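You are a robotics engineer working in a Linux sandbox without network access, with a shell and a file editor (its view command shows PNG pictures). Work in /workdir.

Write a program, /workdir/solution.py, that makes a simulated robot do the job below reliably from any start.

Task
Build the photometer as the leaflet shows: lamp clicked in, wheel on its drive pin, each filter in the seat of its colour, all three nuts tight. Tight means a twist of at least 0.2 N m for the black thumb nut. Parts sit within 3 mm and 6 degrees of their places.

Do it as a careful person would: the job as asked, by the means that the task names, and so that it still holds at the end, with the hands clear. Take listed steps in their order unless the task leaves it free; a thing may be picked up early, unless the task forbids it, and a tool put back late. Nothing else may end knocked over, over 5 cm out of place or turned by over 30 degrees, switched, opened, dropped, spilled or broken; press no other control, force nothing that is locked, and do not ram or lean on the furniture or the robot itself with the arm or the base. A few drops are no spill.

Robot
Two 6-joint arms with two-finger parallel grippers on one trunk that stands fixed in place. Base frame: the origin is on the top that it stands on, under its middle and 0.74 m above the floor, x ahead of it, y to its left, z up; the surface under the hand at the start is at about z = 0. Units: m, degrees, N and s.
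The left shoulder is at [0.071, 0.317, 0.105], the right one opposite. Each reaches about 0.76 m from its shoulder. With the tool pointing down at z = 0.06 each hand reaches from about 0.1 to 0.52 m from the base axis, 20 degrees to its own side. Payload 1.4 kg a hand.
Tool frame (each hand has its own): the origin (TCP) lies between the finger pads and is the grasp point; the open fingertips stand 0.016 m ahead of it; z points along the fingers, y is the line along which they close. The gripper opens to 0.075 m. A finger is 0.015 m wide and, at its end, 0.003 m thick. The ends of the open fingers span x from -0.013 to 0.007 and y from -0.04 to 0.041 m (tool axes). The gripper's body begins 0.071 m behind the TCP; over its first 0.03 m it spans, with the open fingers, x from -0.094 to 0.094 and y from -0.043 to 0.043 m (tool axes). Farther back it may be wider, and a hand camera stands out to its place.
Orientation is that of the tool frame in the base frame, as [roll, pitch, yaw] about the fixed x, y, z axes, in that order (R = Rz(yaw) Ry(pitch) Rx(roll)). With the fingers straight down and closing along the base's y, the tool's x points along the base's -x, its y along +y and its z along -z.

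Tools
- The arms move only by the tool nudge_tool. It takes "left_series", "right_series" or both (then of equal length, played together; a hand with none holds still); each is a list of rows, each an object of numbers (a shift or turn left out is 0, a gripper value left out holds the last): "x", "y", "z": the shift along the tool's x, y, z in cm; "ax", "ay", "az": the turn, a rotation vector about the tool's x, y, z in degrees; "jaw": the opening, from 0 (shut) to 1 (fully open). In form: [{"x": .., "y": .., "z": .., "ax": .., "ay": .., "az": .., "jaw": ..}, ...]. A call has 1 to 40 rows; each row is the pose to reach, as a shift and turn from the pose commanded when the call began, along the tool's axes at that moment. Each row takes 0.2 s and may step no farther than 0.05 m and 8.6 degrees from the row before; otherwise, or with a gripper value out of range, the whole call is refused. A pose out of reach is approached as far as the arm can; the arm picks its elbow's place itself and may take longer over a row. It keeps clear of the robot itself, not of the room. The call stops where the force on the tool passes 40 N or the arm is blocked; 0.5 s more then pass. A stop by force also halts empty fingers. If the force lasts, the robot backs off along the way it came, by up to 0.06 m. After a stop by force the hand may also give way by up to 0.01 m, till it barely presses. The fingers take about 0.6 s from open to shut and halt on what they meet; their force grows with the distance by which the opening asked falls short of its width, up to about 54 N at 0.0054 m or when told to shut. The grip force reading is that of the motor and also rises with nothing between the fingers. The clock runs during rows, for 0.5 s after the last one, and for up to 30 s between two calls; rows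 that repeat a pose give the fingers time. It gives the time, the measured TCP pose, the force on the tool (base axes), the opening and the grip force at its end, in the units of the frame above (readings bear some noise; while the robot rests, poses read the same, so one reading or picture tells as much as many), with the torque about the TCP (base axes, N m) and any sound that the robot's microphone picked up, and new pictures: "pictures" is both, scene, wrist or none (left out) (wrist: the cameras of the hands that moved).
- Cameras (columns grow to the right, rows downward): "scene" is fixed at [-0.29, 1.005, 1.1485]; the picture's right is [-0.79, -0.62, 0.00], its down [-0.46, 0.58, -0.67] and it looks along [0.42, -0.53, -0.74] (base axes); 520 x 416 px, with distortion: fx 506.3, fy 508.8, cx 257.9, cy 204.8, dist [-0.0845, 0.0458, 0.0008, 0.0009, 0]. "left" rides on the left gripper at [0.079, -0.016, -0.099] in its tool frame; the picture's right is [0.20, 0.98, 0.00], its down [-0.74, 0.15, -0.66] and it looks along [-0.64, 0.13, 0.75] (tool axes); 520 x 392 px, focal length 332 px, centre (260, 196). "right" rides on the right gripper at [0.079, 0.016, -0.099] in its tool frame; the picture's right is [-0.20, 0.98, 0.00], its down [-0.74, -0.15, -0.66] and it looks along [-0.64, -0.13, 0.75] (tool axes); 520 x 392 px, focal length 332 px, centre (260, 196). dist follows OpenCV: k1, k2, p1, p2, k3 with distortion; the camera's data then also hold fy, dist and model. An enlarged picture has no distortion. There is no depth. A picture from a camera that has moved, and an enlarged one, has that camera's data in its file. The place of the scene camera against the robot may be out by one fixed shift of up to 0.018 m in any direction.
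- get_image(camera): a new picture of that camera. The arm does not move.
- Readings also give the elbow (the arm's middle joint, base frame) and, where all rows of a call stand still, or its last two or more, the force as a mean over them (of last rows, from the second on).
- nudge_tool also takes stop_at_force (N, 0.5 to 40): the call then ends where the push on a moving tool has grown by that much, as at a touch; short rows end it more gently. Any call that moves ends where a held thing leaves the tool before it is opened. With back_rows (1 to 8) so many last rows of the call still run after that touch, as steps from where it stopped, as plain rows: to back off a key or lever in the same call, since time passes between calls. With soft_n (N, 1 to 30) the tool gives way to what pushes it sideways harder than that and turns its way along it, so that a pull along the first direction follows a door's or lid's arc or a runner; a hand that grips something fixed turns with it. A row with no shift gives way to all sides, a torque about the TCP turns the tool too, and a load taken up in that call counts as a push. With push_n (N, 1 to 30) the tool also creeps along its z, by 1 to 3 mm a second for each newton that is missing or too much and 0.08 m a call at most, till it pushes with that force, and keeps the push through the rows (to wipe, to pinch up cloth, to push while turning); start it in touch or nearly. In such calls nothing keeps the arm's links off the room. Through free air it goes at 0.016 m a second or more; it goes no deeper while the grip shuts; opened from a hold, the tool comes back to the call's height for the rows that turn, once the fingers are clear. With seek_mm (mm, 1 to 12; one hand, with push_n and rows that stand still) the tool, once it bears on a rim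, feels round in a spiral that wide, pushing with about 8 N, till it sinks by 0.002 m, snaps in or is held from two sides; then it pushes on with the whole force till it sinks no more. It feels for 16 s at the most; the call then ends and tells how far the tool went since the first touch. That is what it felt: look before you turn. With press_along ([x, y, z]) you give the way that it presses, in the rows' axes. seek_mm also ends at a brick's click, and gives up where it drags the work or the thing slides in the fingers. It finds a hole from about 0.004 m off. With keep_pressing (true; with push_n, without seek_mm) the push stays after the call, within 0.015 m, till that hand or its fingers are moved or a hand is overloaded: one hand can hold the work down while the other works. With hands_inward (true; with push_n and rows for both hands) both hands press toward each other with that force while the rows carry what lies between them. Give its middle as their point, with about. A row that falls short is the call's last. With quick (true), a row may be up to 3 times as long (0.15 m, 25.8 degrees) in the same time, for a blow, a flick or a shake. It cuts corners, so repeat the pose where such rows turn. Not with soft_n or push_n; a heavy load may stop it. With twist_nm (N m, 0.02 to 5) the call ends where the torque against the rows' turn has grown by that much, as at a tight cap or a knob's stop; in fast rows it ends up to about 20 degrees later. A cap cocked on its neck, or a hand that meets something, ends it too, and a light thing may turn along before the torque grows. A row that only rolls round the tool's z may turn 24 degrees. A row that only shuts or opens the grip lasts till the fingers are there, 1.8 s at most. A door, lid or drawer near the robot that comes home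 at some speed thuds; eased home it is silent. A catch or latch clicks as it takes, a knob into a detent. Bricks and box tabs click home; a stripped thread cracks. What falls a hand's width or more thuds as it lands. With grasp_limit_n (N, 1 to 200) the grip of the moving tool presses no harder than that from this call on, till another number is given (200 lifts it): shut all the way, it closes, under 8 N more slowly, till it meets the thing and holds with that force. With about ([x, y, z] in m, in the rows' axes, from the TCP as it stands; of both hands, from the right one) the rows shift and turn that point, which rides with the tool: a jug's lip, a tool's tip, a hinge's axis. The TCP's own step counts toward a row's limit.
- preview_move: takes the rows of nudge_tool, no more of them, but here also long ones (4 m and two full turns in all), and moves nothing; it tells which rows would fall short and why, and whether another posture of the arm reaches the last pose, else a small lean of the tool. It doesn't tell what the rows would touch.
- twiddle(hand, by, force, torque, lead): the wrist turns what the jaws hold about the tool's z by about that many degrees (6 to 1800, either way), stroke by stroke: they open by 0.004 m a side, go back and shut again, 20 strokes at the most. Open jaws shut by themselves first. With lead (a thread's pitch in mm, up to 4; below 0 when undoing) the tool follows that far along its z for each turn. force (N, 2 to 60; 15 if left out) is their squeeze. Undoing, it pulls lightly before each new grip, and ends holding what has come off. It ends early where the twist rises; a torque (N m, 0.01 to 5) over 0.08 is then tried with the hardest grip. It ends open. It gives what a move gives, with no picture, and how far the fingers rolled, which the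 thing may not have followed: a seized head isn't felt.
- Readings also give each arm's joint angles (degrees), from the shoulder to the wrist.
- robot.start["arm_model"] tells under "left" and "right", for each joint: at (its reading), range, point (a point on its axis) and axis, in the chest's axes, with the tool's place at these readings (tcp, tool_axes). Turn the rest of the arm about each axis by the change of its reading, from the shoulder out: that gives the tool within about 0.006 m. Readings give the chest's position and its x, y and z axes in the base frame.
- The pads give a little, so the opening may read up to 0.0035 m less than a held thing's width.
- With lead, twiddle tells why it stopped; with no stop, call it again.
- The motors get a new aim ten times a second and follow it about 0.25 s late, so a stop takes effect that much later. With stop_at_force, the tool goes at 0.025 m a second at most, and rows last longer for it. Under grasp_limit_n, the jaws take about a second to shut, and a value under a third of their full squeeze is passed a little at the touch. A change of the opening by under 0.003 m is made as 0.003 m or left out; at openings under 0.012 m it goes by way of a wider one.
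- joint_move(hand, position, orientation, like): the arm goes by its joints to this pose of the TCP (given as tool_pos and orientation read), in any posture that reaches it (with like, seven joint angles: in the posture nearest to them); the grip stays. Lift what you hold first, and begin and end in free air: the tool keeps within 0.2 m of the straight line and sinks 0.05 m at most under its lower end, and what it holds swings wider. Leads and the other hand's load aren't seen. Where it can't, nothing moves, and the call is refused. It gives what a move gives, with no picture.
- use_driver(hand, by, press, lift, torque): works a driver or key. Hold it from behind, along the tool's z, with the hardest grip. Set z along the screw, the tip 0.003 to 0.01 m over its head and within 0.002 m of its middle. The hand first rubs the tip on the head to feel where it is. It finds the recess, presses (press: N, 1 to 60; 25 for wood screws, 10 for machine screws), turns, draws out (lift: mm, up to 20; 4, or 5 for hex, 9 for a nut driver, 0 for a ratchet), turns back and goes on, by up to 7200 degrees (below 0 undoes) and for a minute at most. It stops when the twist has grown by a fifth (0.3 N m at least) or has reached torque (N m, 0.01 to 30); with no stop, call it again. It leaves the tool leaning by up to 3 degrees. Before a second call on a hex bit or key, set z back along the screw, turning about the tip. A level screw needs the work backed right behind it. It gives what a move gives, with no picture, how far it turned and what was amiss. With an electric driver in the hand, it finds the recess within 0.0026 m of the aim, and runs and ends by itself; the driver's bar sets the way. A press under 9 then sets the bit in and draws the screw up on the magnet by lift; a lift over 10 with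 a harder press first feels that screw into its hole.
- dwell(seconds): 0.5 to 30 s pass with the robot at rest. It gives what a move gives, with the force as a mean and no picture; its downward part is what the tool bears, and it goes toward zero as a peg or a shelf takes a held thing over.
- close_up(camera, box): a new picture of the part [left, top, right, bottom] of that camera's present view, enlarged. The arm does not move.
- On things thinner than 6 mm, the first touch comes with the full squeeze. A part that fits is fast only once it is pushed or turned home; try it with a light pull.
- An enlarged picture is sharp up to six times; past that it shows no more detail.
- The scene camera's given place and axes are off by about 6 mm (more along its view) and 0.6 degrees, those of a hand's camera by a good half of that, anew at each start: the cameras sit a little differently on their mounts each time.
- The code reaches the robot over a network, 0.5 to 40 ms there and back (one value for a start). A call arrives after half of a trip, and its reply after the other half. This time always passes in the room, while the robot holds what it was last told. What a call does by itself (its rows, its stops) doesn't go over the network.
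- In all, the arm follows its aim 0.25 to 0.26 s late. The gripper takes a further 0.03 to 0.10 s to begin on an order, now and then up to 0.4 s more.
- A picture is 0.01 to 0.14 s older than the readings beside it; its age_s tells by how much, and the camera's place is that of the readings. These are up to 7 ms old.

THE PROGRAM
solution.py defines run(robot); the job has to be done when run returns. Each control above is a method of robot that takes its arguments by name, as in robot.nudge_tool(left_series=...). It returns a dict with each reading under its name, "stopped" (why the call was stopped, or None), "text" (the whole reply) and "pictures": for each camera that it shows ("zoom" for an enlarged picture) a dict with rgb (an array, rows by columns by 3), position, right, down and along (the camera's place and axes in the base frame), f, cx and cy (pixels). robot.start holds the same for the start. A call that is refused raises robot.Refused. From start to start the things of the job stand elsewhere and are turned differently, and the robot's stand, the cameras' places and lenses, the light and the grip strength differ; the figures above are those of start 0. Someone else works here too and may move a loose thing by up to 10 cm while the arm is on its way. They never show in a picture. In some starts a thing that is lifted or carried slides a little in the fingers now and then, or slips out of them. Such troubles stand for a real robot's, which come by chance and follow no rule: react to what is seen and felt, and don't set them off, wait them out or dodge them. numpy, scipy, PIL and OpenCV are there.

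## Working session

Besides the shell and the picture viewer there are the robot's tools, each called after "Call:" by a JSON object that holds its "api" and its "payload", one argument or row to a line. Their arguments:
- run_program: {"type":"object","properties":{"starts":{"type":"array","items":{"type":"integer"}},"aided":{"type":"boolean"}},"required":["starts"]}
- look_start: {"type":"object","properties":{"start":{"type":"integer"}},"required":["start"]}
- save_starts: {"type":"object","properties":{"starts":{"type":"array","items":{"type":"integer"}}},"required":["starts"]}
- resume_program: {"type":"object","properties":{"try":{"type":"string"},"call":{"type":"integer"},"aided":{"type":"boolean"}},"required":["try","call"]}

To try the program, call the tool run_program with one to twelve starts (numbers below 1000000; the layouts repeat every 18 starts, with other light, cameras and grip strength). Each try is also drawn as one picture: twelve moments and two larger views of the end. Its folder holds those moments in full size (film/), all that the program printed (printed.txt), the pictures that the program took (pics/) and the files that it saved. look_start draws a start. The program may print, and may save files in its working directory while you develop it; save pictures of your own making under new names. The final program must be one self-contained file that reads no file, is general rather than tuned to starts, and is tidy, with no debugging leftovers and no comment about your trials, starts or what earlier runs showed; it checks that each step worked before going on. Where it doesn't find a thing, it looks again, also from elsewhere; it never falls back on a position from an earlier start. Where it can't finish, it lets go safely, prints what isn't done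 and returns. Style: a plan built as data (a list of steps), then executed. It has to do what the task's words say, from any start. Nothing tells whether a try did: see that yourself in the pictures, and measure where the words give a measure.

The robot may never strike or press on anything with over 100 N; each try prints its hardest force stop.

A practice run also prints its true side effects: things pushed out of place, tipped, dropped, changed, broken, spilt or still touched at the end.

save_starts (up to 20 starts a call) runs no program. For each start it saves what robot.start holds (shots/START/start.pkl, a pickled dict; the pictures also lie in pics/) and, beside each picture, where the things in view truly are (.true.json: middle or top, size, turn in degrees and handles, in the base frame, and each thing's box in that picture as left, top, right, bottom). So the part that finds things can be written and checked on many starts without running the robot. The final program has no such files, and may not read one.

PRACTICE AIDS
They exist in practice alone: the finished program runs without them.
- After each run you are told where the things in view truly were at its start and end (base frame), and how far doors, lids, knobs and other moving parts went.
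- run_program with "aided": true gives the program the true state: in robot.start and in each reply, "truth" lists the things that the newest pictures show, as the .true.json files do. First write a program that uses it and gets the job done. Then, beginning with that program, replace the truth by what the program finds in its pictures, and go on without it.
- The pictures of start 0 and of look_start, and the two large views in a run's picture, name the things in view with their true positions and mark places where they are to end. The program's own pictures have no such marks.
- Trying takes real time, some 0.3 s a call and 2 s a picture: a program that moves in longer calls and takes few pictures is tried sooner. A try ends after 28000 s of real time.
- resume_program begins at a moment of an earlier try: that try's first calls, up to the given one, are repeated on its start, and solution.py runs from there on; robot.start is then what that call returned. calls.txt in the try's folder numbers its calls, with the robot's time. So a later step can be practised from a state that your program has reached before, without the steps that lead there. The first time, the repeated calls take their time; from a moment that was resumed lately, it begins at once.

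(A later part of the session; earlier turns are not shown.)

Call:
{"api": "run_program", "payload": {
  "starts": [108,116,109,110,113,118]
}}

```text
start 108: the program ran to its end; ended at 1510 s after 904 calls; force stops 0; side effects: none; picture: runs/041_start108/film.png
truly, at the start (base frame, m): white lamp diffuser middle [0.372, -0.059, 0.011], turned -126.0 degrees; filter wheel middle [0.441, 0.468, 0.01], turned -36.0 degrees; red colour filter middle [0.238, 0.467, 0.012], turned -74.0 degrees; orange colour filter middle [0.174, 0.5, 0.012], turned -74.0 degrees; yellow colour filter middle [0.21, 0.563, 0.012], turned -74.0 degrees; green colour filter middle [0.202, 0.404, 0.012], turned -74.0 degrees; teal colour filter middle [0.16, 0.548, 0.012], turned -74.0 degrees; blue colour filter middle [0.252, 0.419, 0.012], turned -74.0 degrees; purple colour filter middle [0.188, 0.452, 0.012], turned -74.0 degrees; white colour filter middle [0.224, 0.515, 0.012], turned -74.0 degrees; spacer tube middle [0.343, -0.1, 0.028], turned -126.0 degrees; spacer tube middle [0.314, -0.14, 0.028], turned -126.0 degrees; blue vial bridge middle [0.463, -0.283, 0.012], turned 89.0 degrees; brown standard vial middle [0.5, -0.063, 0.027], turned -14.0 degrees; black sensor hood middle [0.361, 0.668, 0.031], turned 41.0 degrees; brass lamp plug middle [0.359, 0.012, 0.012], turned -126.0 degrees
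truly, at the end (base frame, m): filter wheel middle [0.336, 0.23, 0.066], turned -89.0 degrees; yellow colour filter middle [0.384, 0.23, 0.068], turned -92.0 degrees; green colour filter middle [0.369, 0.264, 0.068], turned -94.0 degrees; teal colour filter middle [0.335, 0.277, 0.068], turned -153.0 degrees; blue vial bridge middle [0.337, 0.183, 0.092], turned 90.0 degrees; black sensor hood middle [0.337, 0.184, 0.119], turned -28.0 degrees; black thumb nut middle [0.336, 0.23, 0.084], turned -147.0 degrees; black thumb nut middle [0.402, 0.182, 0.096], turned -40.0 degrees; steel parts tray middle [0.206, 0.483, 0.006], turned -74.0 degrees; photometer base middle [0.336, 0.2, 0.05], turned -90.0 degrees
relocated 2 [-0.4  1.   0.   0.   0.  -0.1]
[2.0 call 168 lose<look_round<take<attempt<attempt] Trying again: the wheel is not where it was.
relocated 5 [-0.7  0.7  0.   0.   0.   0.1]
[12.0 call 532 take<attempt<attempt] Trying again: the fingers do not get round the spacer.
relocated 13 [ 0.4 -0.5  0.   0.   0.  -0.1]
relocated 17 [-1.6  1.2  0.   0.   0.   0.5]
[17.0 call 842 take<attempt<attempt] Trying again: the fingers do not get round the vial.
The photometer is built.
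t=1510 wall=3012 calls=904

start 116: the program ran to its end; ended at 1369 s after 802 calls; force stops 0; side effects: none; picture: runs/041_start116/film.png
truly, at the start (base frame, m): white lamp diffuser middle [0.338, -0.563, 0.011], turned -97.0 degrees; filter wheel middle [0.396, -0.076, 0.01], turned -39.0 degrees; red colour filter middle [0.21, -0.05, 0.012], turned -64.0 degrees; orange colour filter middle [0.142, -0.027, 0.012], turned -64.0 degrees; yellow colour filter middle [0.167, 0.041, 0.012], turned -64.0 degrees; green colour filter middle [0.185, -0.117, 0.012], turned -64.0 degrees; teal colour filter middle [0.12, 0.018, 0.012], turned -64.0 degrees; blue colour filter middle [0.232, -0.095, 0.012], turned -64.0 degrees; purple colour filter middle [0.163, -0.072, 0.012], turned -64.0 degrees; white colour filter middle [0.189, -0.004, 0.012], turned -64.0 degrees; spacer tube middle [0.332, -0.612, 0.028], turned -97.0 degrees; spacer tube middle [0.327, -0.662, 0.028], turned -97.0 degrees; blue vial bridge middle [0.126, -0.56, 0.012], turned 170.0 degrees; brown standard vial middle [0.543, -0.602, 0.027], turned -85.0 degrees; black sensor hood middle [0.45, 0.062, 0.031], turned -106.0 degrees; brass lamp plug middle [0.293, -0.507, 0.012], turned -97.0 degrees
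truly, at the end (base frame, m): white lamp diffuser middle [0.335, -0.318, 0.044], turned 133.0 degrees; filter wheel middle [0.334, -0.27, 0.066], turned -90.0 degrees; yellow colour filter middle [0.382, -0.27, 0.068], turned -94.0 degrees; green colour filter middle [0.368, -0.236, 0.068], turned -4.0 degrees; teal colour filter middle [0.334, -0.222, 0.068], turned 95.0 degrees; blue colour filter middle [0.3, -0.236, 0.068], turned -76.0 degrees; purple colour filter middle [0.286, -0.27, 0.068], turned -54.0 degrees; spacer tube middle [0.269, -0.317, 0.056], turned -45.0 degrees; spacer tube middle [0.401, -0.317, 0.056], turned -36.0 degrees; blue vial bridge middle [0.335, -0.317, 0.092], turned 90.0 degrees; black sensor hood middle [0.335, -0.318, 0.119], turned -147.0 degrees; brass lamp plug middle [0.335, -0.318, 0.04], turned 122.0 degrees; black thumb nut middle [0.335, -0.27, 0.084], turned 133.0 degrees; black thumb nut middle [0.269, -0.318, 0.096], turned -56.0 degrees; black thumb nut middle [0.401, -0.318, 0.096], turned -17.0 degrees; steel parts tray middle [0.31, -0.584, 0.006], turned -97.0 degrees
The photometer is built.
t=1369 wall=2782 calls=802

start 109: the program ran to its end; ended at 1408 s after 842 calls; force stops 0; side effects: none; picture: runs/041_start109/film.png
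truly, at the start (base frame, m): white lamp diffuser middle [0.241, -0.338, 0.011], turned -57.0 degrees; filter wheel middle [0.438, 0.147, 0.01], turned -33.0 degrees; red colour filter middle [0.289, 0.119, 0.012], turned -91.0 degrees; orange colour filter middle [0.238, 0.17, 0.012], turned -91.0 degrees; yellow colour filter middle [0.291, 0.219, 0.012], turned -91.0 degrees; green colour filter middle [0.236, 0.07, 0.012], turned -91.0 degrees; teal colour filter middle [0.239, 0.22, 0.012], turned -91.0 degrees; blue colour filter middle [0.287, 0.069, 0.012], turned -91.0 degrees; purple colour filter middle [0.237, 0.12, 0.012], turned -91.0 degrees; white colour filter middle [0.29, 0.169, 0.012], turned -91.0 degrees; spacer tube middle [0.269, -0.38, 0.028], turned -57.0 degrees; blue vial bridge middle [0.421, -0.309, 0.012], turned -7.0 degrees; brown standard vial middle [0.486, -0.372, 0.027], turned -98.0 degrees; black sensor hood middle [0.136, 0.068, 0.031], turned -43.0 degrees; brass lamp plug middle [0.171, -0.324, 0.012], turned -57.0 degrees; steel parts tray middle [0.233, -0.373, 0.006], turned -57.0 degrees
truly, at the end (base frame, m): filter wheel middle [0.336, -0.07, 0.066], turned -92.0 degrees; yellow colour filter middle [0.384, -0.073, 0.068], turned -63.0 degrees; green colour filter middle [0.37, -0.038, 0.068], turned 88.0 degrees; teal colour filter middle [0.337, -0.023, 0.068], turned -14.0 degrees; blue colour filter middle [0.303, -0.035, 0.068], turned 57.0 degrees; purple colour filter middle [0.288, -0.068, 0.068], turned -133.0 degrees; spacer tube middle [0.269, -0.118, 0.056], turned -36.0 degrees; spacer tube middle [0.401, -0.118, 0.056], turned -18.0 degrees; blue vial bridge middle [0.336, -0.117, 0.092], turned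 90.0 degrees; black sensor hood middle [0.337, -0.118, 0.119], turned 27.0 degrees; black thumb nut middle [0.269, -0.118, 0.096], turned 34.0 degrees; black thumb nut middle [0.401, -0.118, 0.096], turned 24.0 degrees; black thumb nut middle [0.335, -0.07, 0.084], turned 163.0 degrees; steel parts tray middle [0.233, -0.373, 0.006], turned -57.0 degrees
[18.0 call 801 lose<look_round<take<attempt] Trying again: the hood is not where it was.
The photometer is built.
t=1408 wall=2916 calls=842

start 110: the program ran to its end; ended at 1404 s after 846 calls; force stops 0; side effects: none; picture: runs/041_start110/film.png
truly, at the start (base frame, m): white lamp diffuser middle [0.336, -0.205, 0.011], turned -123.0 degrees; filter wheel middle [0.448, 0.318, 0.01], turned 2.0 degrees; red colour filter middle [0.297, 0.276, 0.012], turned -94.0 degrees; orange colour filter middle [0.248, 0.329, 0.012], turned -94.0 degrees; yellow colour filter middle [0.303, 0.375, 0.012], turned -94.0 degrees; green colour filter middle [0.242, 0.229, 0.012], turned -94.0 degrees; teal colour filter middle [0.252, 0.379, 0.012], turned -94.0 degrees; blue colour filter middle [0.294, 0.226, 0.012], turned -94.0 degrees; purple colour filter middle [0.245, 0.279, 0.012], turned -94.0 degrees; white colour filter middle [0.3, 0.326, 0.012], turned -94.0 degrees; spacer tube middle [0.309, -0.247, 0.028], turned -123.0 degrees; spacer tube middle [0.281, -0.289, 0.028], turned -123.0 degrees; blue vial bridge middle [0.221, -0.389, 0.012], turned 80.0 degrees; black sensor hood middle [0.161, 0.418, 0.031], turned 10.0 degrees; brass lamp plug middle [0.32, -0.135, 0.012], turned -123.0 degrees; black thumb nut middle [0.293, -0.177, 0.012], turned -123.0 degrees
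truly, at the end (base frame, m): filter wheel middle [0.335, 0.08, 0.066], turned -90.0 degrees; orange colour filter middle [0.368, 0.047, 0.068], turned 156.0 degrees; yellow colour filter middle [0.382, 0.08, 0.068], turned -84.0 degrees; green colour filter middle [0.368, 0.114, 0.068], turned 116.0 degrees; teal colour filter middle [0.334, 0.128, 0.068], turned -133.0 degrees; spacer tube middle [0.268, 0.032, 0.056], turned -64.0 degrees; blue vial bridge middle [0.334, 0.033, 0.092], turned 90.0 degrees; black sensor hood middle [0.335, 0.033, 0.119], turned -122.0 degrees; black thumb nut middle [0.335, 0.08, 0.084], turned -83.0 degrees; black thumb nut middle [0.401, 0.032, 0.096], turned -162.0 degrees; black thumb nut middle [0.269, 0.032, 0.096], turned -152.0 degrees; steel parts tray middle [0.273, 0.302, 0.006], turned -94.0 degrees; steel parts tray middle [0.301, -0.212, 0.006], turned -123.0 degrees
The photometer is built.
t=1404 wall=3034 calls=846

start 113: the program ran to its end; ended at 1774 s after 1016 calls; force stops 1, the hardest at 40 N; side effects: none; picture: runs/041_start113/film.png
truly, at the start (base frame, m): white lamp diffuser middle [0.285, -0.37, 0.011], turned -75.0 degrees; filter wheel middle [0.381, 0.118, 0.01], turned 11.0 degrees; red colour filter middle [0.201, 0.12, 0.012], turned -85.0 degrees; orange colour filter middle [0.145, 0.165, 0.012], turned -85.0 degrees; yellow colour filter middle [0.192, 0.219, 0.012], turned -85.0 degrees; green colour filter middle [0.154, 0.065, 0.012], turned -85.0 degrees; teal colour filter middle [0.14, 0.214, 0.012], turned -85.0 degrees; blue colour filter middle [0.206, 0.07, 0.012], turned -85.0 degrees; purple colour filter middle [0.149, 0.115, 0.012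], turned -85.0 degrees; white colour filter middle [0.197, 0.169, 0.012], turned -85.0 degrees; spacer tube middle [0.298, -0.419, 0.028], turned -75.0 degrees; spacer tube middle [0.311, -0.467, 0.028], turned -75.0 degrees; blue vial bridge middle [0.441, -0.344, 0.012], turned -12.0 degrees; brown standard vial middle [0.536, -0.397, 0.027], turned -100.0 degrees; black sensor hood middle [0.45, 0.313, 0.031], turned -89.0 degrees; brass lamp plug middle [0.222, -0.335, 0.012], turned -75.0 degrees
truly, at the end (base frame, m): filter wheel middle [0.336, -0.07, 0.066], turned -89.0 degrees; orange colour filter middle [0.37, -0.103, 0.068], turned 16.0 degrees; yellow colour filter middle [0.383, -0.069, 0.068], turned -74.0 degrees; green colour filter middle [0.369, -0.035, 0.068], turned -44.0 degrees; teal colour filter middle [0.334, -0.022, 0.068], turned 106.0 degrees; blue colour filter middle [0.301, -0.037, 0.068], turned -94.0 degrees; purple colour filter middle [0.287, -0.07, 0.068], turned 126.0 degrees; white colour filter middle [0.303, -0.104, 0.068], turned -54.0 degrees; spacer tube middle [0.27, -0.118, 0.056], turned -34.0 degrees; spacer tube middle [0.401, -0.119, 0.056], turned -27.0 degrees; blue vial bridge middle [0.335, -0.118, 0.092], turned 90.0 degrees; black sensor hood middle [0.336, -0.118, 0.119], turned 52.0 degrees; black thumb nut middle [0.335, -0.07, 0.084], turned 174.0 degrees; black thumb nut middle [0.269, -0.118, 0.096], turned -15.0 degrees; black thumb nut middle [0.401, -0.118, 0.096], turned 8.0 degrees; steel parts tray middle [0.267, -0.401, 0.006], turned -75.0 degrees
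[18.0 call 935 insert<attempt] Trying again: the hood does not go in.
The photometer is built.
t=1774 wall=3933 calls=1016

start 118: the program ran to its end; ended at 1503 s after 896 calls; force stops 0; side effects: none; picture: runs/041_start118/film.png
truly, at the start (base frame, m): white lamp diffuser middle [0.308, -0.434, 0.011], turned -67.0 degrees; filter wheel middle [0.422, 0.063, 0.01], turned -70.0 degrees; red colour filter middle [0.171, -0.061, 0.012], turned -97.0 degrees; orange colour filter middle [0.125, -0.006, 0.012], turned -97.0 degrees; yellow colour filter middle [0.183, 0.038, 0.012], turned -97.0 degrees; green colour filter middle [0.114, -0.105, 0.012], turned -97.0 degrees; teal colour filter middle [0.131, 0.044, 0.012], turned -97.0 degrees; blue colour filter middle [0.165, -0.111, 0.012], turned -97.0 degrees; purple colour filter middle [0.12, -0.056, 0.012], turned -97.0 degrees; white colour filter middle [0.177, -0.012, 0.012], turned -97.0 degrees; spacer tube middle [0.327, -0.48, 0.028], turned -67.0 degrees; spacer tube middle [0.347, -0.526, 0.028], turned -67.0 degrees; blue vial bridge middle [0.477, -0.443, 0.012], turned 24.0 degrees; brown standard vial middle [0.044, -0.457, 0.027], turned 15.0 degrees; brass lamp plug middle [0.24, -0.409, 0.012], turned -67.0 degrees; black thumb nut middle [0.26, -0.455, 0.012], turned -67.0 degrees
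truly, at the end (base frame, m): filter wheel middle [0.336, -0.17, 0.066], turned -93.0 degrees; red colour filter middle [0.333, -0.218, 0.068], turned 101.0 degrees; orange colour filter middle [0.368, -0.205, 0.068], turned -49.0 degrees; yellow colour filter middle [0.384, -0.172, 0.068], turned -99.0 degrees; green colour filter middle [0.371, -0.138, 0.068], turned -9.0 degrees; teal colour filter middle [0.338, -0.122, 0.068], turned -96.0 degrees; blue colour filter middle [0.303, -0.135, 0.068], turned -119.0 degrees; purple colour filter middle [0.287, -0.168, 0.068], turned -68.0 degrees; white colour filter middle [0.301, -0.203, 0.068], turned -130.0 degrees; spacer tube middle [0.268, -0.218, 0.056], turned -45.0 degrees; spacer tube middle [0.401, -0.218, 0.056], turned -31.0 degrees; blue vial bridge middle [0.336, -0.217, 0.092], turned 90.0 degrees; brown standard vial middle [0.335, -0.217, 0.114], turned 155.0 degrees; black sensor hood middle [0.335, -0.217, 0.119], turned 116.0 degrees; black thumb nut middle [0.335, -0.17, 0.084], turned 172.0 degrees; black thumb nut middle [0.269, -0.218, 0.096], turned -28.0 degrees
[18.0 call 834 see_guide<line_up<hover<insert<attempt] Trying again: the bridge is not seen.
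The photometer is built.
t=1503 wall=3111 calls=896
```

```bash
cd /workdir/dev; sed -n "/^STEP 18 0/,\$p" ../runs/041_start113/log.txt | grep -v "travel\|run<move" | sed 's/ T\[[^]]*\]//; s/{.*}//' | cut -c1-170 | head -120
```

```text
STEP 18 0 hood
  fit450 measure hood q0.95 n193 at[442.4 314.8   4.4] d[-4.7  3.1  5.1  1.3 -0.8 -0. ]
  fit451 measure hood q0.92 n195 at[441.8 314.3   4.6] d[-0.6 -0.5  0.2  1.1 -0.6  0. ]
  fit452 measure hood q0.82 n201 at[441.6 314.4   5.6] d[-0.3  0.1  1.   1.  -0.6  0. ]
#805 1368s l set_fingers<take 1 p[449.8 311.5  66. ] F[-2.6 -0.1 -0.2] o45.1  stops so far: 1, the hardest at 40 N
#806 1376s l run<convey 33 p[ 328.4 -120.3  225. ] F[ 4.  -7.1  5. ] o45.1  stops so far: 1, the hardest at 40 N
  fit453 line_up hood q0.85 n217 at[ 322.2 -122.3  155.1] d[ 0.6  0.5 -0.7  1.1 -0.5 -0.2]
  fit454 see_guide guide q0.90 n315 at[ 323.9 -122.8   82. ] d[ 2.5 -0.   2.   0.   0.7  0.5]
  fit455 refit guide q0.00 n0 at[ 323.9 -122.8   82. ] d[ 0.  0.  0.  0. -0. -0.]
  fit456 refit guide q0.91 n240 at[ 324.1 -122.8   81.8] d[ 0.3  0.  -0.3  0.  -0.1 -0.2]
  fit457 refit guide q0.92 n72 at[ 323.5 -122.9   82. ] d[-0.7 -0.1  0.3 -0.4  0.1  0.3]
  fit458 line_up hood q0.86 n217 at[ 327.6 -128.5  158.5] d[ 0.  -0.  -0.1 -0.   0.1 -0. ]
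  fit459 see_guide guide q0.88 n228 at[ 324.8 -123.8   80.1] d[ 3.4 -1.   0.1  0.4  0.5  0.5]
  fit460 refit guide q0.00 n0 at[ 324.8 -123.8   80.1] d[ 0.  0.  0.  0. -0. -0.]
  fit461 refit guide q0.92 n189 at[ 325.7 -124.1   79.4] d[ 0.9 -0.3 -0.8 -0.2  0.  -0.3]
  fit462 refit guide q0.86 n32 at[ 325.4 -124.    78.2] d[-0.3  0.  -1.2  0.  -0.  -0.7]
#815 1385s l lower<insert 10 p[ 332.7 -128.1  182.3] F[ 4.4 -7.1  3.5] o45.1  stops so far: 1, the hardest at 40 N
#816 1386s l lower<insert 3 p[ 333.  -127.6  180.7] F[ 3.9 -7.3  2.4] o45.1  stops so far: 1, the hardest at 40 N
#817 1388s l lower<insert 7 p[ 336.5 -135.1  172.3] F[ 0.9 -0.8 11.1] o44.9  stops so far: 1, the hardest at 40 N
  fit463 line_up hood q0.65 n202 at[ 325.2 -125.5   99.6] d[-6.1  9.6  0.4 -5.3  8.5 -0.1]
  fit464 see_guide guide q0.76 n392 at[ 322.6 -120.9   79. ] d[ 1.1  1.9 -1.   0.5  0.  -0.3]
  fit465 refit guide q0.00 n0 at[ 322.6 -120.9   79. ] d[ 0.  0.  0.  0. -0.  0.]
  fit466 refit guide q0.89 n252 at[ 323.2 -121.    78.6] d[ 0.6 -0.1 -0.4  0.1 -0.  -0.2]
  fit467 refit guide q0.50 n62 at[ 323.3 -121.6   77.3] d[ 0.1 -0.6 -1.4 -0.1  0.1 -0.6]
#820 1395s l wiggle<insert 25 p[ 335.9 -132.3  174.9] F[-1.   0.5  1.2] o44.9  stops so far: 1, the hardest at 40 N
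#821 1397s l lower<insert 7 p[ 333.4 -130.1  164.6] F[-0.1 -1.4  8.3] o44.9  stops so far: 1, the hardest at 40 N
  fit468 line_up hood q0.79 n203 at[ 322.2 -121.3   93.4] d[-4.   6.2  2.6 -2.7  4.7  0. ]
  fit469 see_guide guide q0.82 n488 at[ 323.3 -121.4   79.1] d[ 1.9  1.4 -0.9  1.2 -1.1 -0.8]
  fit470 refit guide q0.96 n18 at[ 323.7 -121.    78.5] d[ 0.4  0.4 -0.6 -0.   0.   0.7]
  fit471 refit guide q0.83 n240 at[ 323.8 -121.6   78.8] d[ 0.5 -0.2 -0.3  0.1  0.   0.1]
  fit472 refit guide q0.90 n42 at[ 323.3 -122.6   78.2] d[-0.4 -0.9 -0.6 -0.2  0.   0.1]
#824 1404s l wiggle<insert 24 p[ 332.2 -127.   162.7] F[-4.4  6.2  8.7] o44.9  stops so far: 1, the hardest at 40 N
#825 1405s l lower<insert 4 p[ 332.7 -127.6  161.5] F[-7.4  8.7 16.8] o44.9  stops so far: 1, the hardest at 40 N
  fit473 line_up hood q0.73 n205 at[ 324.6 -122.6   90.3] d[ 0.5 -0.4  0.6  0.7 -0.1 -0.1]
  fit474 see_guide guide q0.76 n487 at[ 324.3 -120.9   77.1] d[ 2.9  1.9 -2.9  1.1 -0.8 -0.5]
  fit475 refit guide q0.00 n0 at[ 324.3 -120.9   77.1] d[ 0.  0.  0. -0. -0.  0.]
  fit476 refit guide q0.80 n240 at[ 324.5 -121.    76.8] d[ 0.2 -0.1 -0.3  0.3 -0.1  0.1]
  fit477 refit guide q0.91 n42 at[ 323.9 -122.3   76.2] d[-0.6 -1.4 -0.6 -0.2  0.1  0.2]
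#828 1412s l wiggle<insert 24 p[ 335.1 -131.1  162.4] F[-8.1 11.9 11.9] o44.9  stops so far: 1, the hardest at 40 N
#829 1413s l lower<insert 3 p[ 335.  -131.3  161.9] F[-6.4 10.  19.2] o44.9  stops so far: 1, the hardest at 40 N
  fit478 line_up hood q0.65 n199 at[ 328.1 -127.6   92.8] d[ 1.  -0.4  2.3  2.  -1.5 -0.2]
  fit479 see_guide guide q0.64 n481 at[ 324.1 -120.9   76.5] d[-1.7  1.2 -3.5  1.1 -1.  -0.3]
  fit480 refit guide q0.00 n0 at[ 324.1 -120.9   76.5] d[0. 0. 0. 0. 0. 0.]
  fit481 refit guide q0.81 n240 at[ 324.5 -121.1   76.1] d[ 0.4 -0.3 -0.4  0.3  0.1  0.2]
  fit482 refit guide q0.37 n86 at[ 324.1 -122.7   75.2] d[-0.3 -1.6 -0.8 -0.2  0.1  0.4]
  fit483 line_up hood q0.65 n212 at[ 326.8 -117.9  139. ] d[-0.4  0.7 -1.2 -0.9  1.6 -0.1]
  fit484 see_guide guide q0.89 n237 at[ 325.  -121.6   80.2] d[-0.8  0.5  0.2  0.7  0.1 -0.4]
  fit485 refit guide q0.00 n0 at[ 325.  -121.6   80.2] d[ 0.  0.  0.  0. -0.  0.]
  fit486 refit guide q0.91 n220 at[ 325.  -121.5   80.2] d[-0.   0.1 -0.   0.  -0.1 -0.1]
  fit487 refit guide q0.00 n0 at[ 325.  -121.5   80.2] d[ 0.  0.  0. -0. -0. -0.]
  fit488 line_up hood q0.66 n212 at[ 322.5 -117.9  145.2] d[-0.1  0.1  0.  -0.   0.   0. ]
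  fit489 see_guide guide q0.90 n206 at[ 326.4 -123.    79.9] d[ 0.6 -0.9 -0.1  1.  -0.4 -1. ]
  fit490 refit guide q0.00 n0 at[ 326.4 -123.    79.9] d[ 0.  0.  0. -0. -0.  0.]
  fit491 refit guide q0.95 n190 at[ 326.4 -122.9   79.9] d[-0.   0.1 -0.   0.1 -0.1 -0.1]
  fit492 refit guide q0.00 n0 at[ 326.4 -122.9   79.9] d[ 0.  0.  0.  0. -0.  0.]
#840 1426s l lower<insert 11 p[ 334.9 -126.2  181.2] F[ 2.3 -4.9  1.4] o44.9  stops so far: 1, the hardest at 40 N
#841 1427s l lower<insert 3 p[ 336.2 -125.9  180. ] F[-1.6  0.9 -1. ] o44.9  stops so far: 1, the hardest at 40 N
#842 1429s l lower<insert 8 p[ 332.7 -129.   163.1] F[-1.9  3.4 11.7] o44.9  stops so far: 1, the hardest at 40 N
  fit493 line_up hood q0.68 n211 at[ 324.  -125.    93.1] d[-0.6  0.5  0.1  0.1 -0.3  0.1]
  fit494 see_guide guide q0.77 n455 at[ 323.1 -122.8   78.5] d[-2.7 -0.7 -1.5  1.4 -1.3 -0.3]
  fit495 refit guide q0.00 n0 at[ 323.1 -122.8   78.5] d[ 0.  0.  0. -0. -0. -0.]
  fit496 refit guide q0.81 n240 at[ 323.4 -122.9   78.2] d[ 0.2 -0.1 -0.4  0.3 -0.1  0. ]
  fit497 refit guide q0.84 n42 at[ 322.8 -124.6   77.5] d[-0.5 -1.7 -0.7 -0.2  0.1  0.5]
#845 1436s l wiggle<insert 24 p[ 334.  -129.7  163.8] F[-3.   3.4  7. ] o44.9  stops so far: 1, the hardest at 40 N
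#846 1437s l lower<insert 4 p[ 334.9 -129.3  162.4] F[-4.3  6.7 13.4] o44.9  stops so far: 1, the hardest at 40 N
  fit498 line_up hood q0.64 n210 at[ 326.8 -125.4   92.9] d[ 0.6 -0.1  0.5  1.2 -0.9 -0.1]
  fit499 see_guide guide q0.75 n437 at[ 324.5 -121.2   77.7] d[-1.3  0.9 -2.3  1.2 -1.2 -0.3]
  fit500 refit guide q0.00 n0 at[ 324.5 -121.2   77.7] d[ 0.  0.  0.  0. -0.  0.]
  fit501 refit guide q0.81 n240 at[ 324.8 -121.4   77.3] d[ 0.3 -0.2 -0.4  0.3  0.   0.1]
  fit502 refit guide q0.83 n40 at[ 324.3 -123.1   76.7] d[-0.5 -1.7 -0.6 -0.2  0.1  0.5]
#849 1444s l wiggle<insert 24 p[ 335.8 -131.7  163. ] F[-4.8  7.2 11.3] o44.9  stops so far: 1, the hardest at 40 N
#850 1446s l lower<insert 5 p[ 335.6 -132.1  161.8] F[-4.7  7.3 17.4] o44.9  stops so far: 1, the hardest at 40 N
  fit503 line_up hood q0.65 n198 at[ 325.8 -126.3   93.1] d[-0.2  0.9  0.6  0.6  0.2 -0.1]
  fit504 see_guide guide q0.72 n441 at[ 322.9 -121.7   76.7] d[-2.9  0.4 -3.3  1.2 -0.9 -0.2]
  fit505 refit guide q0.00 n0 at[ 322.9 -121.7   76.7] d[ 0.  0.  0. -0.  0.  0.]
  fit506 refit guide q0.82 n240 at[ 323.4 -121.9   76.3] d[ 0.5 -0.2 -0.4  0.2  0.   0. ]
  fit507 refit guide q0.92 n36 at[ 323.2 -123.2   75.7] d[-0.2 -1.3 -0.6 -0.1  0.1  0.3]
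#853 1452s l wiggle<insert 24 p[ 338.3 -131.5  162.6] F[-5.4  6.7 12.5] o44.9  stops so far: 1, the hardest at 40 N
#854 1454s l lower<insert 5 p[ 337.6 -132.2  161.2] F[-4.7  8.9 19.3] o44.9  stops so far: 1, the hardest at 40 N
  fit508 line_up hood q0.62 n200 at[ 327.6 -126.    93. ] d[-0.1  0.9  0.6  0.7  0.3 -0.1]
  fit509 see_guide guide q0.71 n430 at[ 324.  -121.2   76.1] d[-1.7  0.8 -3.9  1.  -0.9  0.1]
  fit510 refit guide q0.00 n0 at[ 324.  -121.2   76.1] d[ 0.  0.  0.  0. -0. -0.]
  fit511 refit guide q0.82 n240 at[ 324.4 -121.4   75.7] d[ 0.4 -0.2 -0.4  0.2  0.   0. ]
  fit512 refit guide q0.81 n40 at[ 324.5 -122.9   74.8] d[ 0.  -1.5 -0.9 -0.2  0.2  0.1]
  fit513 line_up hood q0.65 n199 at[ 323.3 -117.1  135.8] d[-2.5  0.2 -1.9 -2.  -0.3  0.7]
  fit514 see_guide guide q0.86 n250 at[ 324.9 -122.1   80.5] d[-0.9 -0.   0.5  0.5 -0.3  0.1]
  fit515 refit guide q0.00 n0 at[ 324.9 -122.1   80.5] d[ 0.  0.  0. -0.  0.  0.]
  fit516 refit guide q0.88 n240 at[ 324.9 -122.1   80.5] d[ 0.  -0.  -0.1  0.1 -0.   0. ]
  fit517 refit guide q0.00 n0 at[ 324.9 -122.1   80.5] d[ 0.  0.  0.  0.  0. -0.]
  fit518 line_up hood q0.68 n199 at[ 320.3 -116.   143.5] d[-0.5  0.6  0.3 -0.8  1.   0. ]
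  fit519 see_guide guide q0.92 n227 at[ 324.2 -123.2   80.9] d[-1.6 -1.1  0.9  0.9  0.  -0.4]
  fit520 refit guide q0.00 n0 at[ 324.2 -123.2   80.9] d[ 0.  0.  0. -0. -0. -0.]
  fit521 refit guide q0.94 n212 at[ 324.2 -123.1   80.8] d[ 0.   0.1 -0.   0.  -0.1 -0.1]
  fit522 refit guide q0.00 n0 at[ 324.2 -123.1   80.8] d[ 0.  0.  0.  0. -0. -0.]
#865 1467s l lower<insert 10 p[ 337.3 -130.3  183.4] F[ 2.4 -2.9  1.4] o44.9  stops so far: 1, the hardest at 40 N
#866 1468s l lower<insert 3 p[ 336.1 -130.   177.9] F[ 4.  -4.9  1.3] o44.9  stops so far: 1, the hardest at 40 N
#867 1470s l lower<insert 7 p[ 337.1 -134.4  167.4] F[0.3 0.6 5.8] o44.9  stops so far: 1, the hardest at 40 N
#868 1472s l lower<insert 5 p[ 337.4 -134.6  165.9] F[-1.2  1.4 10.2] o44.9  stops so far: 1, the hardest at 40 N
  fit523 line_up hood q0.47 n197 at[ 327.7 -128.3   98.3] d[ 0.7  0.9  3.   0.2  0.5 -0.4]
  fit524 line_up hood q0.54 n193 at[ 329.6 -130.2   98.7] d[ 2.6 -1.   3.4  2.  -1.  -0.6]
  fit525 see_guide guide q0.65 n352 at[ 325.3 -123.1   77.4] d[-0.5 -1.  -2.6  1.7 -1.3  0.5]
  fit526 refit guide q0.00 n0 at[ 325.3 -123.1   77.4] d[0. 0. 0. 0. 0. 0.]
  fit527 refit guide q0.80 n244 at[ 325.2 -123.1   77.2] d[-0.1 -0.1 -0.1  0.2  0.1  0.2]
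  fit528 refit guide q0.46 n54 at[ 325.6 -124.3   75.9] d[ 0.4 -1.1 -1.3 -0.1  0.3 -0.3]
#871 1479s l wiggle<insert 24 p[ 337.8 -134.3  166.5] F[-4.   5.   1.8] o44.9  stops so far: 1, the hardest at 40 N
#872 1480s l lower<insert 6 p[ 336.8 -135.   164.7] F[-2.   3.  12.7] o44.9  stops so far: 1, the hardest at 40 N
  fit529 line_up hood q0.53 n193 at[ 328.2 -130.5   97.6] d[ 1.3 -1.9  0.4  1.2 -2.1  0. ]
  fit530 line_up hood q0.53 n193 at[ 327.7 -129.3   97.5] d[ 0.8 -0.8  0.4  1.3 -2.1 -0. ]
  fit531 see_guide guide q0.56 n410 at[ 324.2 -123.1   76.7] d[-1.6 -1.  -3.3  1.4 -1.1  0.6]
  fit532 refit guide q0.00 n0 at[ 324.2 -123.1   76.7] d[0. 0. 0. 0. 0. 0.]
  fit533 refit guide q0.81 n244 at[ 323.9 -123.1   76.6] d[-0.3  0.  -0.2  0.2  0.   0.2]
  fit534 refit guide q0.22 n112 at[ 324.5 -124.1   75.3] d[ 0.6 -1.1 -1.2 -0.2  0.3 -0.4]
#875 1487s l wiggle<insert 24 p[ 337.9 -134.2  165.8] F[-2.   3.1  4.7] o44.9  stops so far: 1, the hardest at 40 N
#876 1489s l lower<insert 6 p[ 337.5 -134.1  163.7] F[-2.5  3.2 14.2] o44.9  stops so far: 1, the hardest at 40 N
  fit535 line_up hood q0.58 n196 at[ 327.5 -128.6   96.3] d[-0.2 -0.7 -0.6 -0.4 -0.5  0.2]
  fit536 see_guide guide q0.64 n402 at[ 324.5 -122.1   76.3] d[-1.3 -0.  -3.7  1.2 -1.1  0.4]
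  fit537 refit guide q0.00 n0 at[ 324.5 -122.1   76.3] d[0. 0. 0. 0. 0. 0.]
  fit538 refit guide q0.81 n244 at[ 324.2 -122.    76.2] d[-0.4  0.1 -0.1  0.3  0.   0.3]
  fit539 refit guide q0.29 n86 at[ 324.6 -123.    75.1] d[ 0.5 -1.  -1.1 -0.1  0.2 -0.3]
#879 1496s l wiggle<insert 24 p[ 336.8 -134.5  164.4] F[ 0.1 -1.6  9.9] o44.9  stops so far: 1, the hardest at 40 N
```

```bash
cd /workdir/dev; sed -n "/^STEP 18 0/,\$p" ../runs/041_start118/log.txt | grep -v "travel\|run<move" | sed 's/ T\[[^]]*\]//; s/{.*}//' | cut -c1-170 | head -70
```

```text
STEP 18 0 hood
  fit470 measure hood q0.95 n189 at[321.9 246.1   3.1] d[-3.4 -2.2  2.   0.9 -0.3  0. ]
  fit471 measure hood q0.83 n189 at[321.5 245.6   3.1] d[-0.4 -0.5 -0.   0.6 -0.1  0. ]
  fit472 measure hood q0.82 n197 at[320.4 246.6   4.1] d[-1.1  1.   1.   0.7 -0.1 -0. ]
#830 1350s r set_fingers<take 1 p[318.1 235.9  62.6] F[-0.1 -0.5  0.9] o44.8 
#831 1358s r run<convey 32 p[ 333.  -223.5  213.8] F[1.3 1.1 2. ] o44.8 
  fit473 line_up hood q0.87 n222 at[ 342.8 -219.   153.9] d[ 0.   0.2  0.   0.8 -0.3 -0. ]
  fit474 see_guide guide q0.91 n25 at[ 343.1 -216.5   81.2] d[-2.   1.4  1.2 -0.1  0.3  0. ]
!! 18 0 Trouble('the bridge is not seen') see_guide<line_up<hover<insert<attempt
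== checkpoint 18_1 call 834 t=1358 wall=2865
STEP 18 1 hood
#835 1382s r run<convey 22 p[299.4  45.1  72. ] F[0.4 0.7 0.2] o44.8 
#837 1384s r lower<set_down 3 p[296.6  43.2  59. ] F[0.2 1.3 5.3] o44.8 
#838 1385s r lower<set_down 3 p[296.7  43.9  58.6] F[0.9 1.6 5.9] o44.8 
#839 1386s r lower<set_down 3 p[297.3  43.9  58.4] F[-1.4 -0.8  6.2] o44.8 
#840 1387s r let_go<set_down 1 p[299.   44.9  58.7] F[-3.7 -4.4  2.3] o44.8 
#841 1388s r set_fingers<let_go 1 p[298.5  44.9  57.5] F[-1.6 -1.7  1.1] o54.0 
  fit475 find_base guide q0.78 n1653 at[ 343.6 -200.9    1.1] d[ 0.6 -0.5  1.1  1.1 -0.1 -0.5]
  fit476 find_base guide q0.78 n1653 at[ 343.6 -200.9    1.1] d[0. 0. 0. 0. 0. 0.]
  rec477 hood 1p q0.94 n62 lead[301.9  52.5  31.6] mid[303.5  54.1  32.8] lean0 2s
  rec478 hood 2p q0.93 n167 lead[301.9  52.5  31.6] mid[302.9  54.   31.9] lean0 6s
  rec479 hood 3p q0.93 n227 lead[301.9  52.5  31.6] mid[302.8  54.2  31.9] lean1 11s
  fit480 measure hood q0.94 n202 at[303.8  52.    0.5] d[ 1.1 -2.4 -0.4 -0.2 -0.3 -0. ]
  fit481 measure hood q0.96 n203 at[303.5  52.1   0.8] d[-0.3  0.   0.3 -0.2 -0.3  0. ]
  fit482 measure hood q0.95 n237 at[301.7  53.6   1.8] d[-1.8  1.5  0.9 -0.1 -0.5  0. ]
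#871 1464s r set_fingers<take 1 p[298.6  48.5  57.6] F[2.3 4.8 3.8] o44.8 
#872 1469s r run<convey 23 p[ 333.5 -220.3  202.4] F[3.4 1.3 2.9] o44.8 
  fit483 line_up hood q0.88 n213 at[ 346.3 -215.7  154.9] d[ 0.5  0.5 -0.5  0.  -0.4 -0.1]
  fit484 see_guide guide q0.83 n1146 at[ 345.2 -216.9   80.8] d[ 0.1  1.   0.8 -0.4  0.1  0. ]
  fit485 refit guide q0.88 n270 at[ 344.9 -217.3   81.2] d[-0.3 -0.5  0.4 -0.2 -0.   0.3]
  fit486 refit guide q0.93 n212 at[ 345.1 -216.6   81. ] d[-0.1  0.3  0.2  0.2  0.2  0.1]
  fit487 refit guide q0.79 n247 at[ 343.3 -217.    81.9] d[-1.8 -0.5  0.9  0.5 -0.2  2.2]
  fit488 line_up hood q0.87 n214 at[ 346.3 -217.3  155. ] d[-0.  0. -0.  0. -0. -0.]
  fit489 see_guide guide q0.84 n1168 at[ 344.7 -216.5   80.4] d[-0.4  1.3  0.4 -0.3  0.1 -0.1]
  fit490 refit guide q0.87 n282 at[ 344.4 -216.9   80.7] d[-0.3 -0.4  0.3 -0.1 -0.1  0.2]
  fit491 refit guide q0.93 n216 at[ 344.5 -216.3   80.8] d[-0.2  0.2  0.4  0.3  0.2  0.2]
  fit492 refit guide q0.79 n238 at[ 342.7 -216.8   82.1] d[-1.8 -0.5  1.3  0.3 -0.1 -0. ]
#881 1479s r lower<insert 10 p[ 332.4 -217.8  166.9] F[4.1 0.5 2.1] o44.8 
#882 1480s r lower<insert 3 p[ 333.2 -218.6  164.8] F[2.7 0.5 1.3] o44.8 
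#883 1482s r lower<insert 7 p[ 331.5 -218.9  157.4] F[-2.9 -0.7 -1.7] o44.8  stopped in row 6 (right hand): the force on the tool changed by as much as was asked; the com
  fit493 line_up hood q0.89 n215 at[ 342.5 -216.9  104. ] d[ 0.7  0.1  0.3 -1.  -0.2  0.1]
  fit494 see_guide guide q0.85 n1347 at[ 345.3 -217.6   80.7] d[ 0.1  0.3  0.7 -0.4  0.1 -0.5]
  fit495 refit guide q0.84 n350 at[ 345.5 -217.8   80.2] d[ 0.3 -0.2 -0.5  0.1 -0.3  0.3]
  fit496 refit guide q0.93 n412 at[ 345.2 -217.6   81.1] d[-0.  -0.   0.4  0.5  0.1  0.5]
  fit497 refit guide q0.99 n11 at[ 345.2 -217.7   80.5] d[ 0.  -0.1 -0.5 -0.   0.  -0.6]
#886 1489s r wiggle<insert 24 p[ 334.2 -219.1  150.9] F[-2.2 -0.3 -2.2] o44.8 
#887 1490s r lower<insert 4 p[ 333.2 -218.3  143.4] F[2.7 0.3 1.4] o44.8 
  fit498 line_up hood q0.91 n215 at[ 342.4 -216.6   89.6] d[-0.   0.   0.1 -0.  -0.  -0. ]
  fit499 see_guide guide q0.85 n1496 at[ 344.7 -216.8   81. ] d[-0.4  1.1  1.  -0.3 -0.  -0.2]
  fit500 refit guide q0.86 n427 at[ 345.  -217.    80.7] d[ 0.2 -0.2 -0.3  0.1 -0.2  0.4]
  fit501 refit guide q0.94 n440 at[ 344.6 -216.8   81.3] d[-0.1  0.   0.4  0.4  0.1  0.4]
  fit502 refit guide q0.99 n13 at[ 344.6 -216.8   80.5] d[ 0.  -0.1 -0.8 -0.   0.  -0.5]
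#890 1492s r let_go<attempt 1 p[ 333.  -218.2  143.7] F[3.2 1.  1.3] o44.8 
#891 1493s r set_fingers<let_go 1 p[ 333.2 -217.6  143.6] F[-1.3 -1.3 -2.2] o54.0 
#893 1496s r set_fingers<check 1 p[ 335.4 -218.6  171.8] F[-4.2  0.2 -3. ] o54.0 
  fit503 see_guide guide q0.86 n1131 at[ 345.3 -217.7   80.7] d[ 0.2  0.2  0.7 -0.4  0.1 -0.4]
  fit504 refit guide q0.89 n307 at[ 345.5 -218.    80.6] d[ 0.2 -0.3 -0.1  0.2 -0.2  0.3]
  fit505 refit guide q0.92 n389 at[ 345.2 -217.7   81.1] d[-0.1 -0.   0.4  0.5  0.1  0.4]
  fit506 refit guide q0.00 n0 at[ 345.2 -217.7   81.1] d[ 0.  0.  0.  0.  0. -0.]
  fit507 check hood q0.96 n213 at[ 343.4 -217.4   88.6] d[-1.8  0.3 -0.5 -0.3 -0.5 -0. ]
```

```bash
cd /workdir/dev; grep -n "stops so far: 1" ../runs/041_start113/log.txt | head -2 | cut -c1-400; n=$(grep -n "stops so far: 1" ../runs/041_start113/log.txt | head -1 | cut -d: -f1); sed -n "$((n-22)),$((n+14))p" ../runs/041_start113/log.txt | sed 's/ T\[[^]]*\]//' | cut -c1-200; sed -n "/^STEP 18 1/,\$p" ../runs/041_start113/log.txt | grep -v "travel\|run<move\|n0 at" | sed 's/ T\[[^]]*\]//; s/{.*}//; s/stops so far.*//' | cut -c1-170 | head -60; cat m2.py
```

```text
921:#769 1321s r run<move 6 p[ 559.5 -407.7   90.7] F[-8.9  2.6 -2.7] T[-0.14, -0.22, -0.06] o47.8  stops so far: 1, the hardest at 40 N
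922:#770 1322s r run<move 3 p[ 545.3 -404.1   78.5] F[ 7.3 -2.3  1.4] T[-0.03, -0.17, -0.03] o47.8  stops so far: 1, the hardest at 40 N
#747 1296s r tight<screw 1 p[ 267.6 -104.8  112.3] F[ 2.1  2.  -0.6] o25.9 
#748 1296s r tight<screw 1 p[ 267.6 -104.8  112.2] F[1.7 1.2 1.8] o25.9 
#749 1297s r tight<screw 1 p[ 267.7 -105.   112.2] F[3.1 1.4 2.3] o25.9 
#750 1298s r tight<screw 1 p[ 267.6 -104.8  112.2] F[ 2.6 -0.8 -0.3] o25.9 
#751 1299s r tight<screw 1 p[ 267.8 -105.2  112.1] F[-1.5  0.6 -1.6] o25.9 
#752 1299s r tight<screw 1 p[ 267.8 -105.2  112.2] F[-0.8 -2.  -0.2] o25.9 
#753 1300s r tight<screw 1 p[ 267.8 -105.4  112.1] F[-3.   0.4  0.5] o25.9 
#754 1301s r tight<screw 1 p[ 267.6 -105.3  112.2] F[3.9 0.3 3.2] o25.9 
#755 1302s r tight<screw 1 p[ 267.7 -105.4  112.2] F[ 0.  -0.2  0.4] o25.9 
#756 1302s r let_go<attempt 1 p[ 267.5 -105.2  112.3] F[2.1 2.5 1.8] o25.9 
#757 1304s r set_fingers<let_go 1 p[ 267.4 -105.2  112.2] F[-1.4 -0.2 -0.5] o34.8 
#758 1305s r run<move 5 p[ 268.6 -105.6  129.3] F[ 0.4  1.7 -2. ] o34.8 
#759 1306s r set_fingers<check 1 p[ 268.8 -105.4  129.8] F[-0.3 -0.4 -2.9] o39.8 
  fit423 see_guide guide q0.81 n1232 at[ 322.6 -105.6    0.4] d[ 1.  -0.7  0.4  0.7 -0.3 -0.6]
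  fit424 refit guide q0.85 n353 at[ 322.4 -105.6    0.5] d[-0.1  0.1  0.1 -0.2  0.2  0.4]
  fit425 refit guide q0.92 n186 at[ 322.3 -105.8    0.4] d[-0.3 -0.1 -0.  -0.3  0.4  0.3]
  fit426 check thumb nut q0.88 n118 at[ 255.4 -122.7   88.3] d[0.  0.1 0.4 0.5 0.1 0. ]
== checkpoint 17_0 call 761 t=1306 wall=2676
STEP 17 0 vial
#762 1313s r run<travel 18 p[ 597.2 -412.5  115. ] F[-5.5  2.4 -3.9] o47.8 
  fit427 measure vial q0.91 n173 at[ 533.5 -411.3    9.8] d[11.9 -3.9  5.1 -0.5 -0.8  0. ]
  fit428 measure vial q0.89 n173 at[ 533.6 -411.3    9.8] d[ 0.  -0.   0.  -0.5 -0.8  0. ]
#769 1321s r run<move 6 p[ 559.5 -407.7   90.7] F[-8.9  2.6 -2.7] o47.8  stops so far: 1, the hardest at 40 N
#770 1322s r run<move 3 p[ 545.3 -404.1   78.5] F[ 7.3 -2.3  1.4] o47.8  stops so far: 1, the hardest at 40 N
  fit429 measure vial q0.83 n162 at[ 525.6 -409.5    8. ] d[-8.   1.8 -1.8 -0.5 -0.6  0. ]
#772 1323s r run<move 4 p[ 532.1 -401.6   62.5] F[10.8 -1.9  1.3] o47.8  stops so far: 1, the hardest at 40 N
#773 1324s r run<move 2 p[ 541.3 -403.    61.2] F[ 9.6 -2.8  1.2] o47.8  stops so far: 1, the hardest at 40 N
#774 1326s r set_fingers<take 1 p[ 541.8 -403.    61.6] F[ 9.  -2.3  1. ] o30.7 {'grasp_limit_n': 40} stops so far: 1, the hardest at 40 N
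#775 1332s r run<convey 30 p[ 331.1 -107.9  175.4] F[-2.1 -1.3 -3. ] o30.7  stops so far: 1, the hardest at 40 N
#776 1333s r run<move 2 p[ 331.8 -107.9  175.3] F[3.2 1.1 0.8] o30.7  stops so far: 1, the hardest at 40 N
  fit430 line_up vial q0.85 n149 at[ 319.2 -125.1  117. ] d[-2.3 -1.6 -1.  -0.5 -0.9  0.1]
  fit431 see_guide guide q0.86 n1641 at[ 321.2 -122.7   80. ] d[-0.2  0.1  0.   0.6 -0.2 -0.6]
  fit432 refit guide q0.91 n498 at[ 321.3 -123.1   80.3] d[ 0.2 -0.4  0.3 -0.3  0.2  0.3]
  fit433 refit guide q0.92 n383 at[ 321.4 -123.    80.2] d[ 0.2 -0.3  0.2 -0.4  0.1  0.3]
  fit434 refit guide q0.90 n229 at[ 320.7 -122.5   80.3] d[-0.7  0.5  0.2 -0.1  0.1 -0.4]
#779 1336s r run<move 3 p[ 336.8 -104.3  173.7] F[-4.2 -2.9 -3.3] o30.7  stops so far: 1, the hardest at 40 N
  fit435 line_up vial q0.84 n149 at[ 323.7 -121.5  115.6] d[-0.  0.  0.  0. -0. -0.]
STEP 18 1 hood
#936 1611s l run<convey 36 p[355.  277.9  69.3] F[-0.2 -0.4  2. ] o45.1  
#939 1614s l lower<set_down 3 p[371.3 255.8  48.6] F[-0.6  0.2  2.4] o45.1  
#940 1615s l let_go<set_down 1 p[371.4 255.4  48.4] F[-1.6  0.2  0.5] o45.1  
#941 1616s l set_fingers<let_go 1 p[371.7 255.2  48.4] F[1.  0.4 0.6] o54.2  
  rec605 hood 1p q0.70 n86 lead[359.  259.2  31.5] mid[370.1 228.2  24.9] lean89 1s
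  rec606 hood 2p q0.76 n187 lead[359.  259.2  31.5] mid[369.1 227.1  24.7] lean89 5s
  rec607 hood 3p q0.80 n284 lead[359.  259.2  31.5] mid[369.2 227.2  24.3] lean89 9s
  fit608 measure hood q0.89 n205 at[377.6 195.7  25.3] d[-0.9 -2.   1.6  0.3  0.1 -0. ]
  fit609 measure hood q0.92 n207 at[377.5 195.9  25.5] d[-0.1  0.3  0.2  0.  -0.  -0. ]
  fit610 measure hood q0.91 n220 at[377.  195.9  25.2] d[-0.5 -0.  -0.3  0.   0.   0. ]
#965 1663s l set_fingers<take 1 p[370.  252.6  28.5] F[-4.6 -1.7 -0.1] o44.9  
== checkpoint 18_2 call 965 t=1663 wall=3766
STEP 18 2 hood
#966 1687s l run<convey 21 p[363.  247.6  70.2] F[ 0.2 -0.1  0.7] o44.9  
#968 1690s l lower<set_down 3 p[365.5 247.7  62.5] F[-0.1 -0.6  3.7] o44.9  
#969 1691s l lower<set_down 3 p[366.  248.2  61.9] F[-1.  -0.7  5.9] o44.9  
#970 1692s l lower<set_down 3 p[366.4 248.9  61.5] F[ 0.8 -3.4  6.1] o44.9  
#971 1692s l let_go<set_down 1 p[366.5 249.3  61.8] F[-2.4  2.3  4.3] o44.9  
#972 1693s l set_fingers<let_go 1 p[367.1 247.5  58.6] F[-1.9 -0.8  1.3] o53.8  
  rec611 hood 1p q0.94 n105 lead[362.2 262.4  33. ] mid[366.7 262.1  33.6] lean2 2s
  rec612 hood 2p q0.94 n222 lead[362.2 262.4  33. ] mid[366.2 261.8  33.3] lean1 5s
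  rec613 hood 3p q0.94 n307 lead[362.2 262.4  33. ] mid[366.1 261.9  33.1] lean1 9s
  fit614 measure hood q0.96 n190 at[367.1 260.9   3.7] d[ 0.7 -1.6  1.6  1.2 -0.3  0. ]
  fit615 measure hood q0.96 n191 at[366.5 261.2   3.9] d[-0.6  0.2  0.2  1.1 -0.1  0. ]
  fit616 measure hood q0.86 n200 at[366.  261.3   3.5] d[-0.5  0.1 -0.3  1.1  0.2  0. ]
#995 1742s l set_fingers<take 1 p[371.2 265.4  63.3] F[2.5 0.  3.4] o45.1  
#996 1749s l run<convey 29 p[ 330.2 -118.4  221.6] F[ 5.5 -6.   4.1] o45.1  
  fit617 line_up hood q0.86 n214 at[ 327.8 -123.1  160.5] d[ 0.7  0.9  0.5  0.9  0.3 -0.3]
  fit618 see_guide guide q0.88 n277 at[ 324.3 -123.3   81.2] d[-1.5 -1.2  1.2  0.  -0.3  0.4]
  fit620 refit guide q0.92 n204 at[ 325.3 -123.7   80.3] d[ 1.  -0.4 -0.9 -0.2  0.1 -0.3]
  fit621 refit guide q0.87 n64 at[ 323.9 -123.1   81.1] d[-1.3  0.6  0.8  0.  -0.  -0.1]
  fit622 line_up hood q0.88 n214 at[ 324.9 -119.7  148.9] d[-0.  0. -0. -0.  0.  0.]
  fit623 see_guide guide q0.89 n296 at[ 324.4 -122.7   81.3] d[-1.4 -0.6  1.3  0.2 -0.2  0.3]
  fit625 refit guide q0.92 n244 at[ 324.8 -122.9   81. ] d[ 0.4 -0.2 -0.3 -0.   0.  -0.1]
  fit626 refit guide q0.86 n47 at[ 324.3 -122.4   80.1] d[-0.5  0.5 -0.9  0.1  0.1 -1.4]
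#1005 1758s l lower<insert 10 p[ 330.5 -125.2  182.3] F[ 3.8 -7.2  2.4] o45.1  
#1006 1759s l lower<insert 3 p[ 329.4 -122.1  179.6] F[ 3.1 -4.3  1. ] o45.1  
#1007 1761s l lower<insert 7 p[ 329.6 -123.6  160. ] F[ 4.2 -5.4  3.6] o45.1  
  fit627 line_up hood q0.88 n214 at[ 323.6 -123.    89.4] d[ 0.  -0.   0.   0.  -0.1  0. ]
  fit628 see_guide guide q0.77 n1006 at[ 322.6 -122.8   81.7] d[-3.2 -0.8  1.7  0.3 -0.1  0.7]
  fit629 refit guide q0.87 n120 at[ 322.8 -122.1   81.2] d[ 0.2  0.7 -0.5  0.1 -0.1 -0.2]
  fit630 refit guide q0.84 n426 at[ 322.7 -122.8   81.7] d[ 0.1  0.  -0.   0.1  0.3  0.1]
  fit631 refit guide q0.91 n69 at[ 323.1 -123.3   80.6] d[ 0.4 -0.5 -1.1 -0.1  0.2 -1.2]
#1010 1763s l let_go<attempt 1 p[ 329.9 -123.5  160.3] F[ 1.1 -2.1 -0.8] o45.1  
#1011 1764s l set_fingers<let_go 1 p[ 330.7 -123.9  161.1] F[ 3.5 -6.   1.9] o54.0  
#1013 1767s l set_fingers<check 1 p[ 332.1 -126.1  194.5] F[-3.7  6.7 -3.8] o54.0  
  fit632 see_guide guide q0.85 n278 at[ 325.6 -125.1   78.4] d[-0.1 -3.  -1.6  0.5 -0.8  0.3]
  fit634 refit guide q0.85 n244 at[ 324.9 -123.6   78.7] d[-0.7  1.5  0.3  0.3  0.3 -0.6]
  fit635 refit guide q0.97 n26 at[ 325.  -124.7   77.7] d[ 0.1 -1.1 -1.  -0.1  0.1 -0. ]
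  fit636 check hood q0.92 n189 at[ 324.1 -124.3   88.5] d[-0.8 -0.7  1.8 -0.2 -0.1 -0. ]
import sys,glob,os
from PIL import Image,ImageDraw
run,cols,scale=sys.argv[1],int(sys.argv[2]),float(sys.argv[3])
fs=[glob.glob(f'/workdir/runs/{run}/pics/{int(n):03d}_*.png')[0] for n in sys.argv[4:]]
w,h=int(520*scale),int(392*scale);W=Image.new('RGB',(w*cols,h*((len(fs)+cols-1)//cols)))
for k,f in enumerate(fs):
    im=Image.open(f).convert('RGB').resize((w,h),Image.LANCZOS);ImageDraw.Draw(im).text((3,3),os.path.basename(f)[:-4],fill=(255,255,0));W.paste(im,(k%cols*w,k//cols*h))
W.save('/workdir/v/a.png')
```

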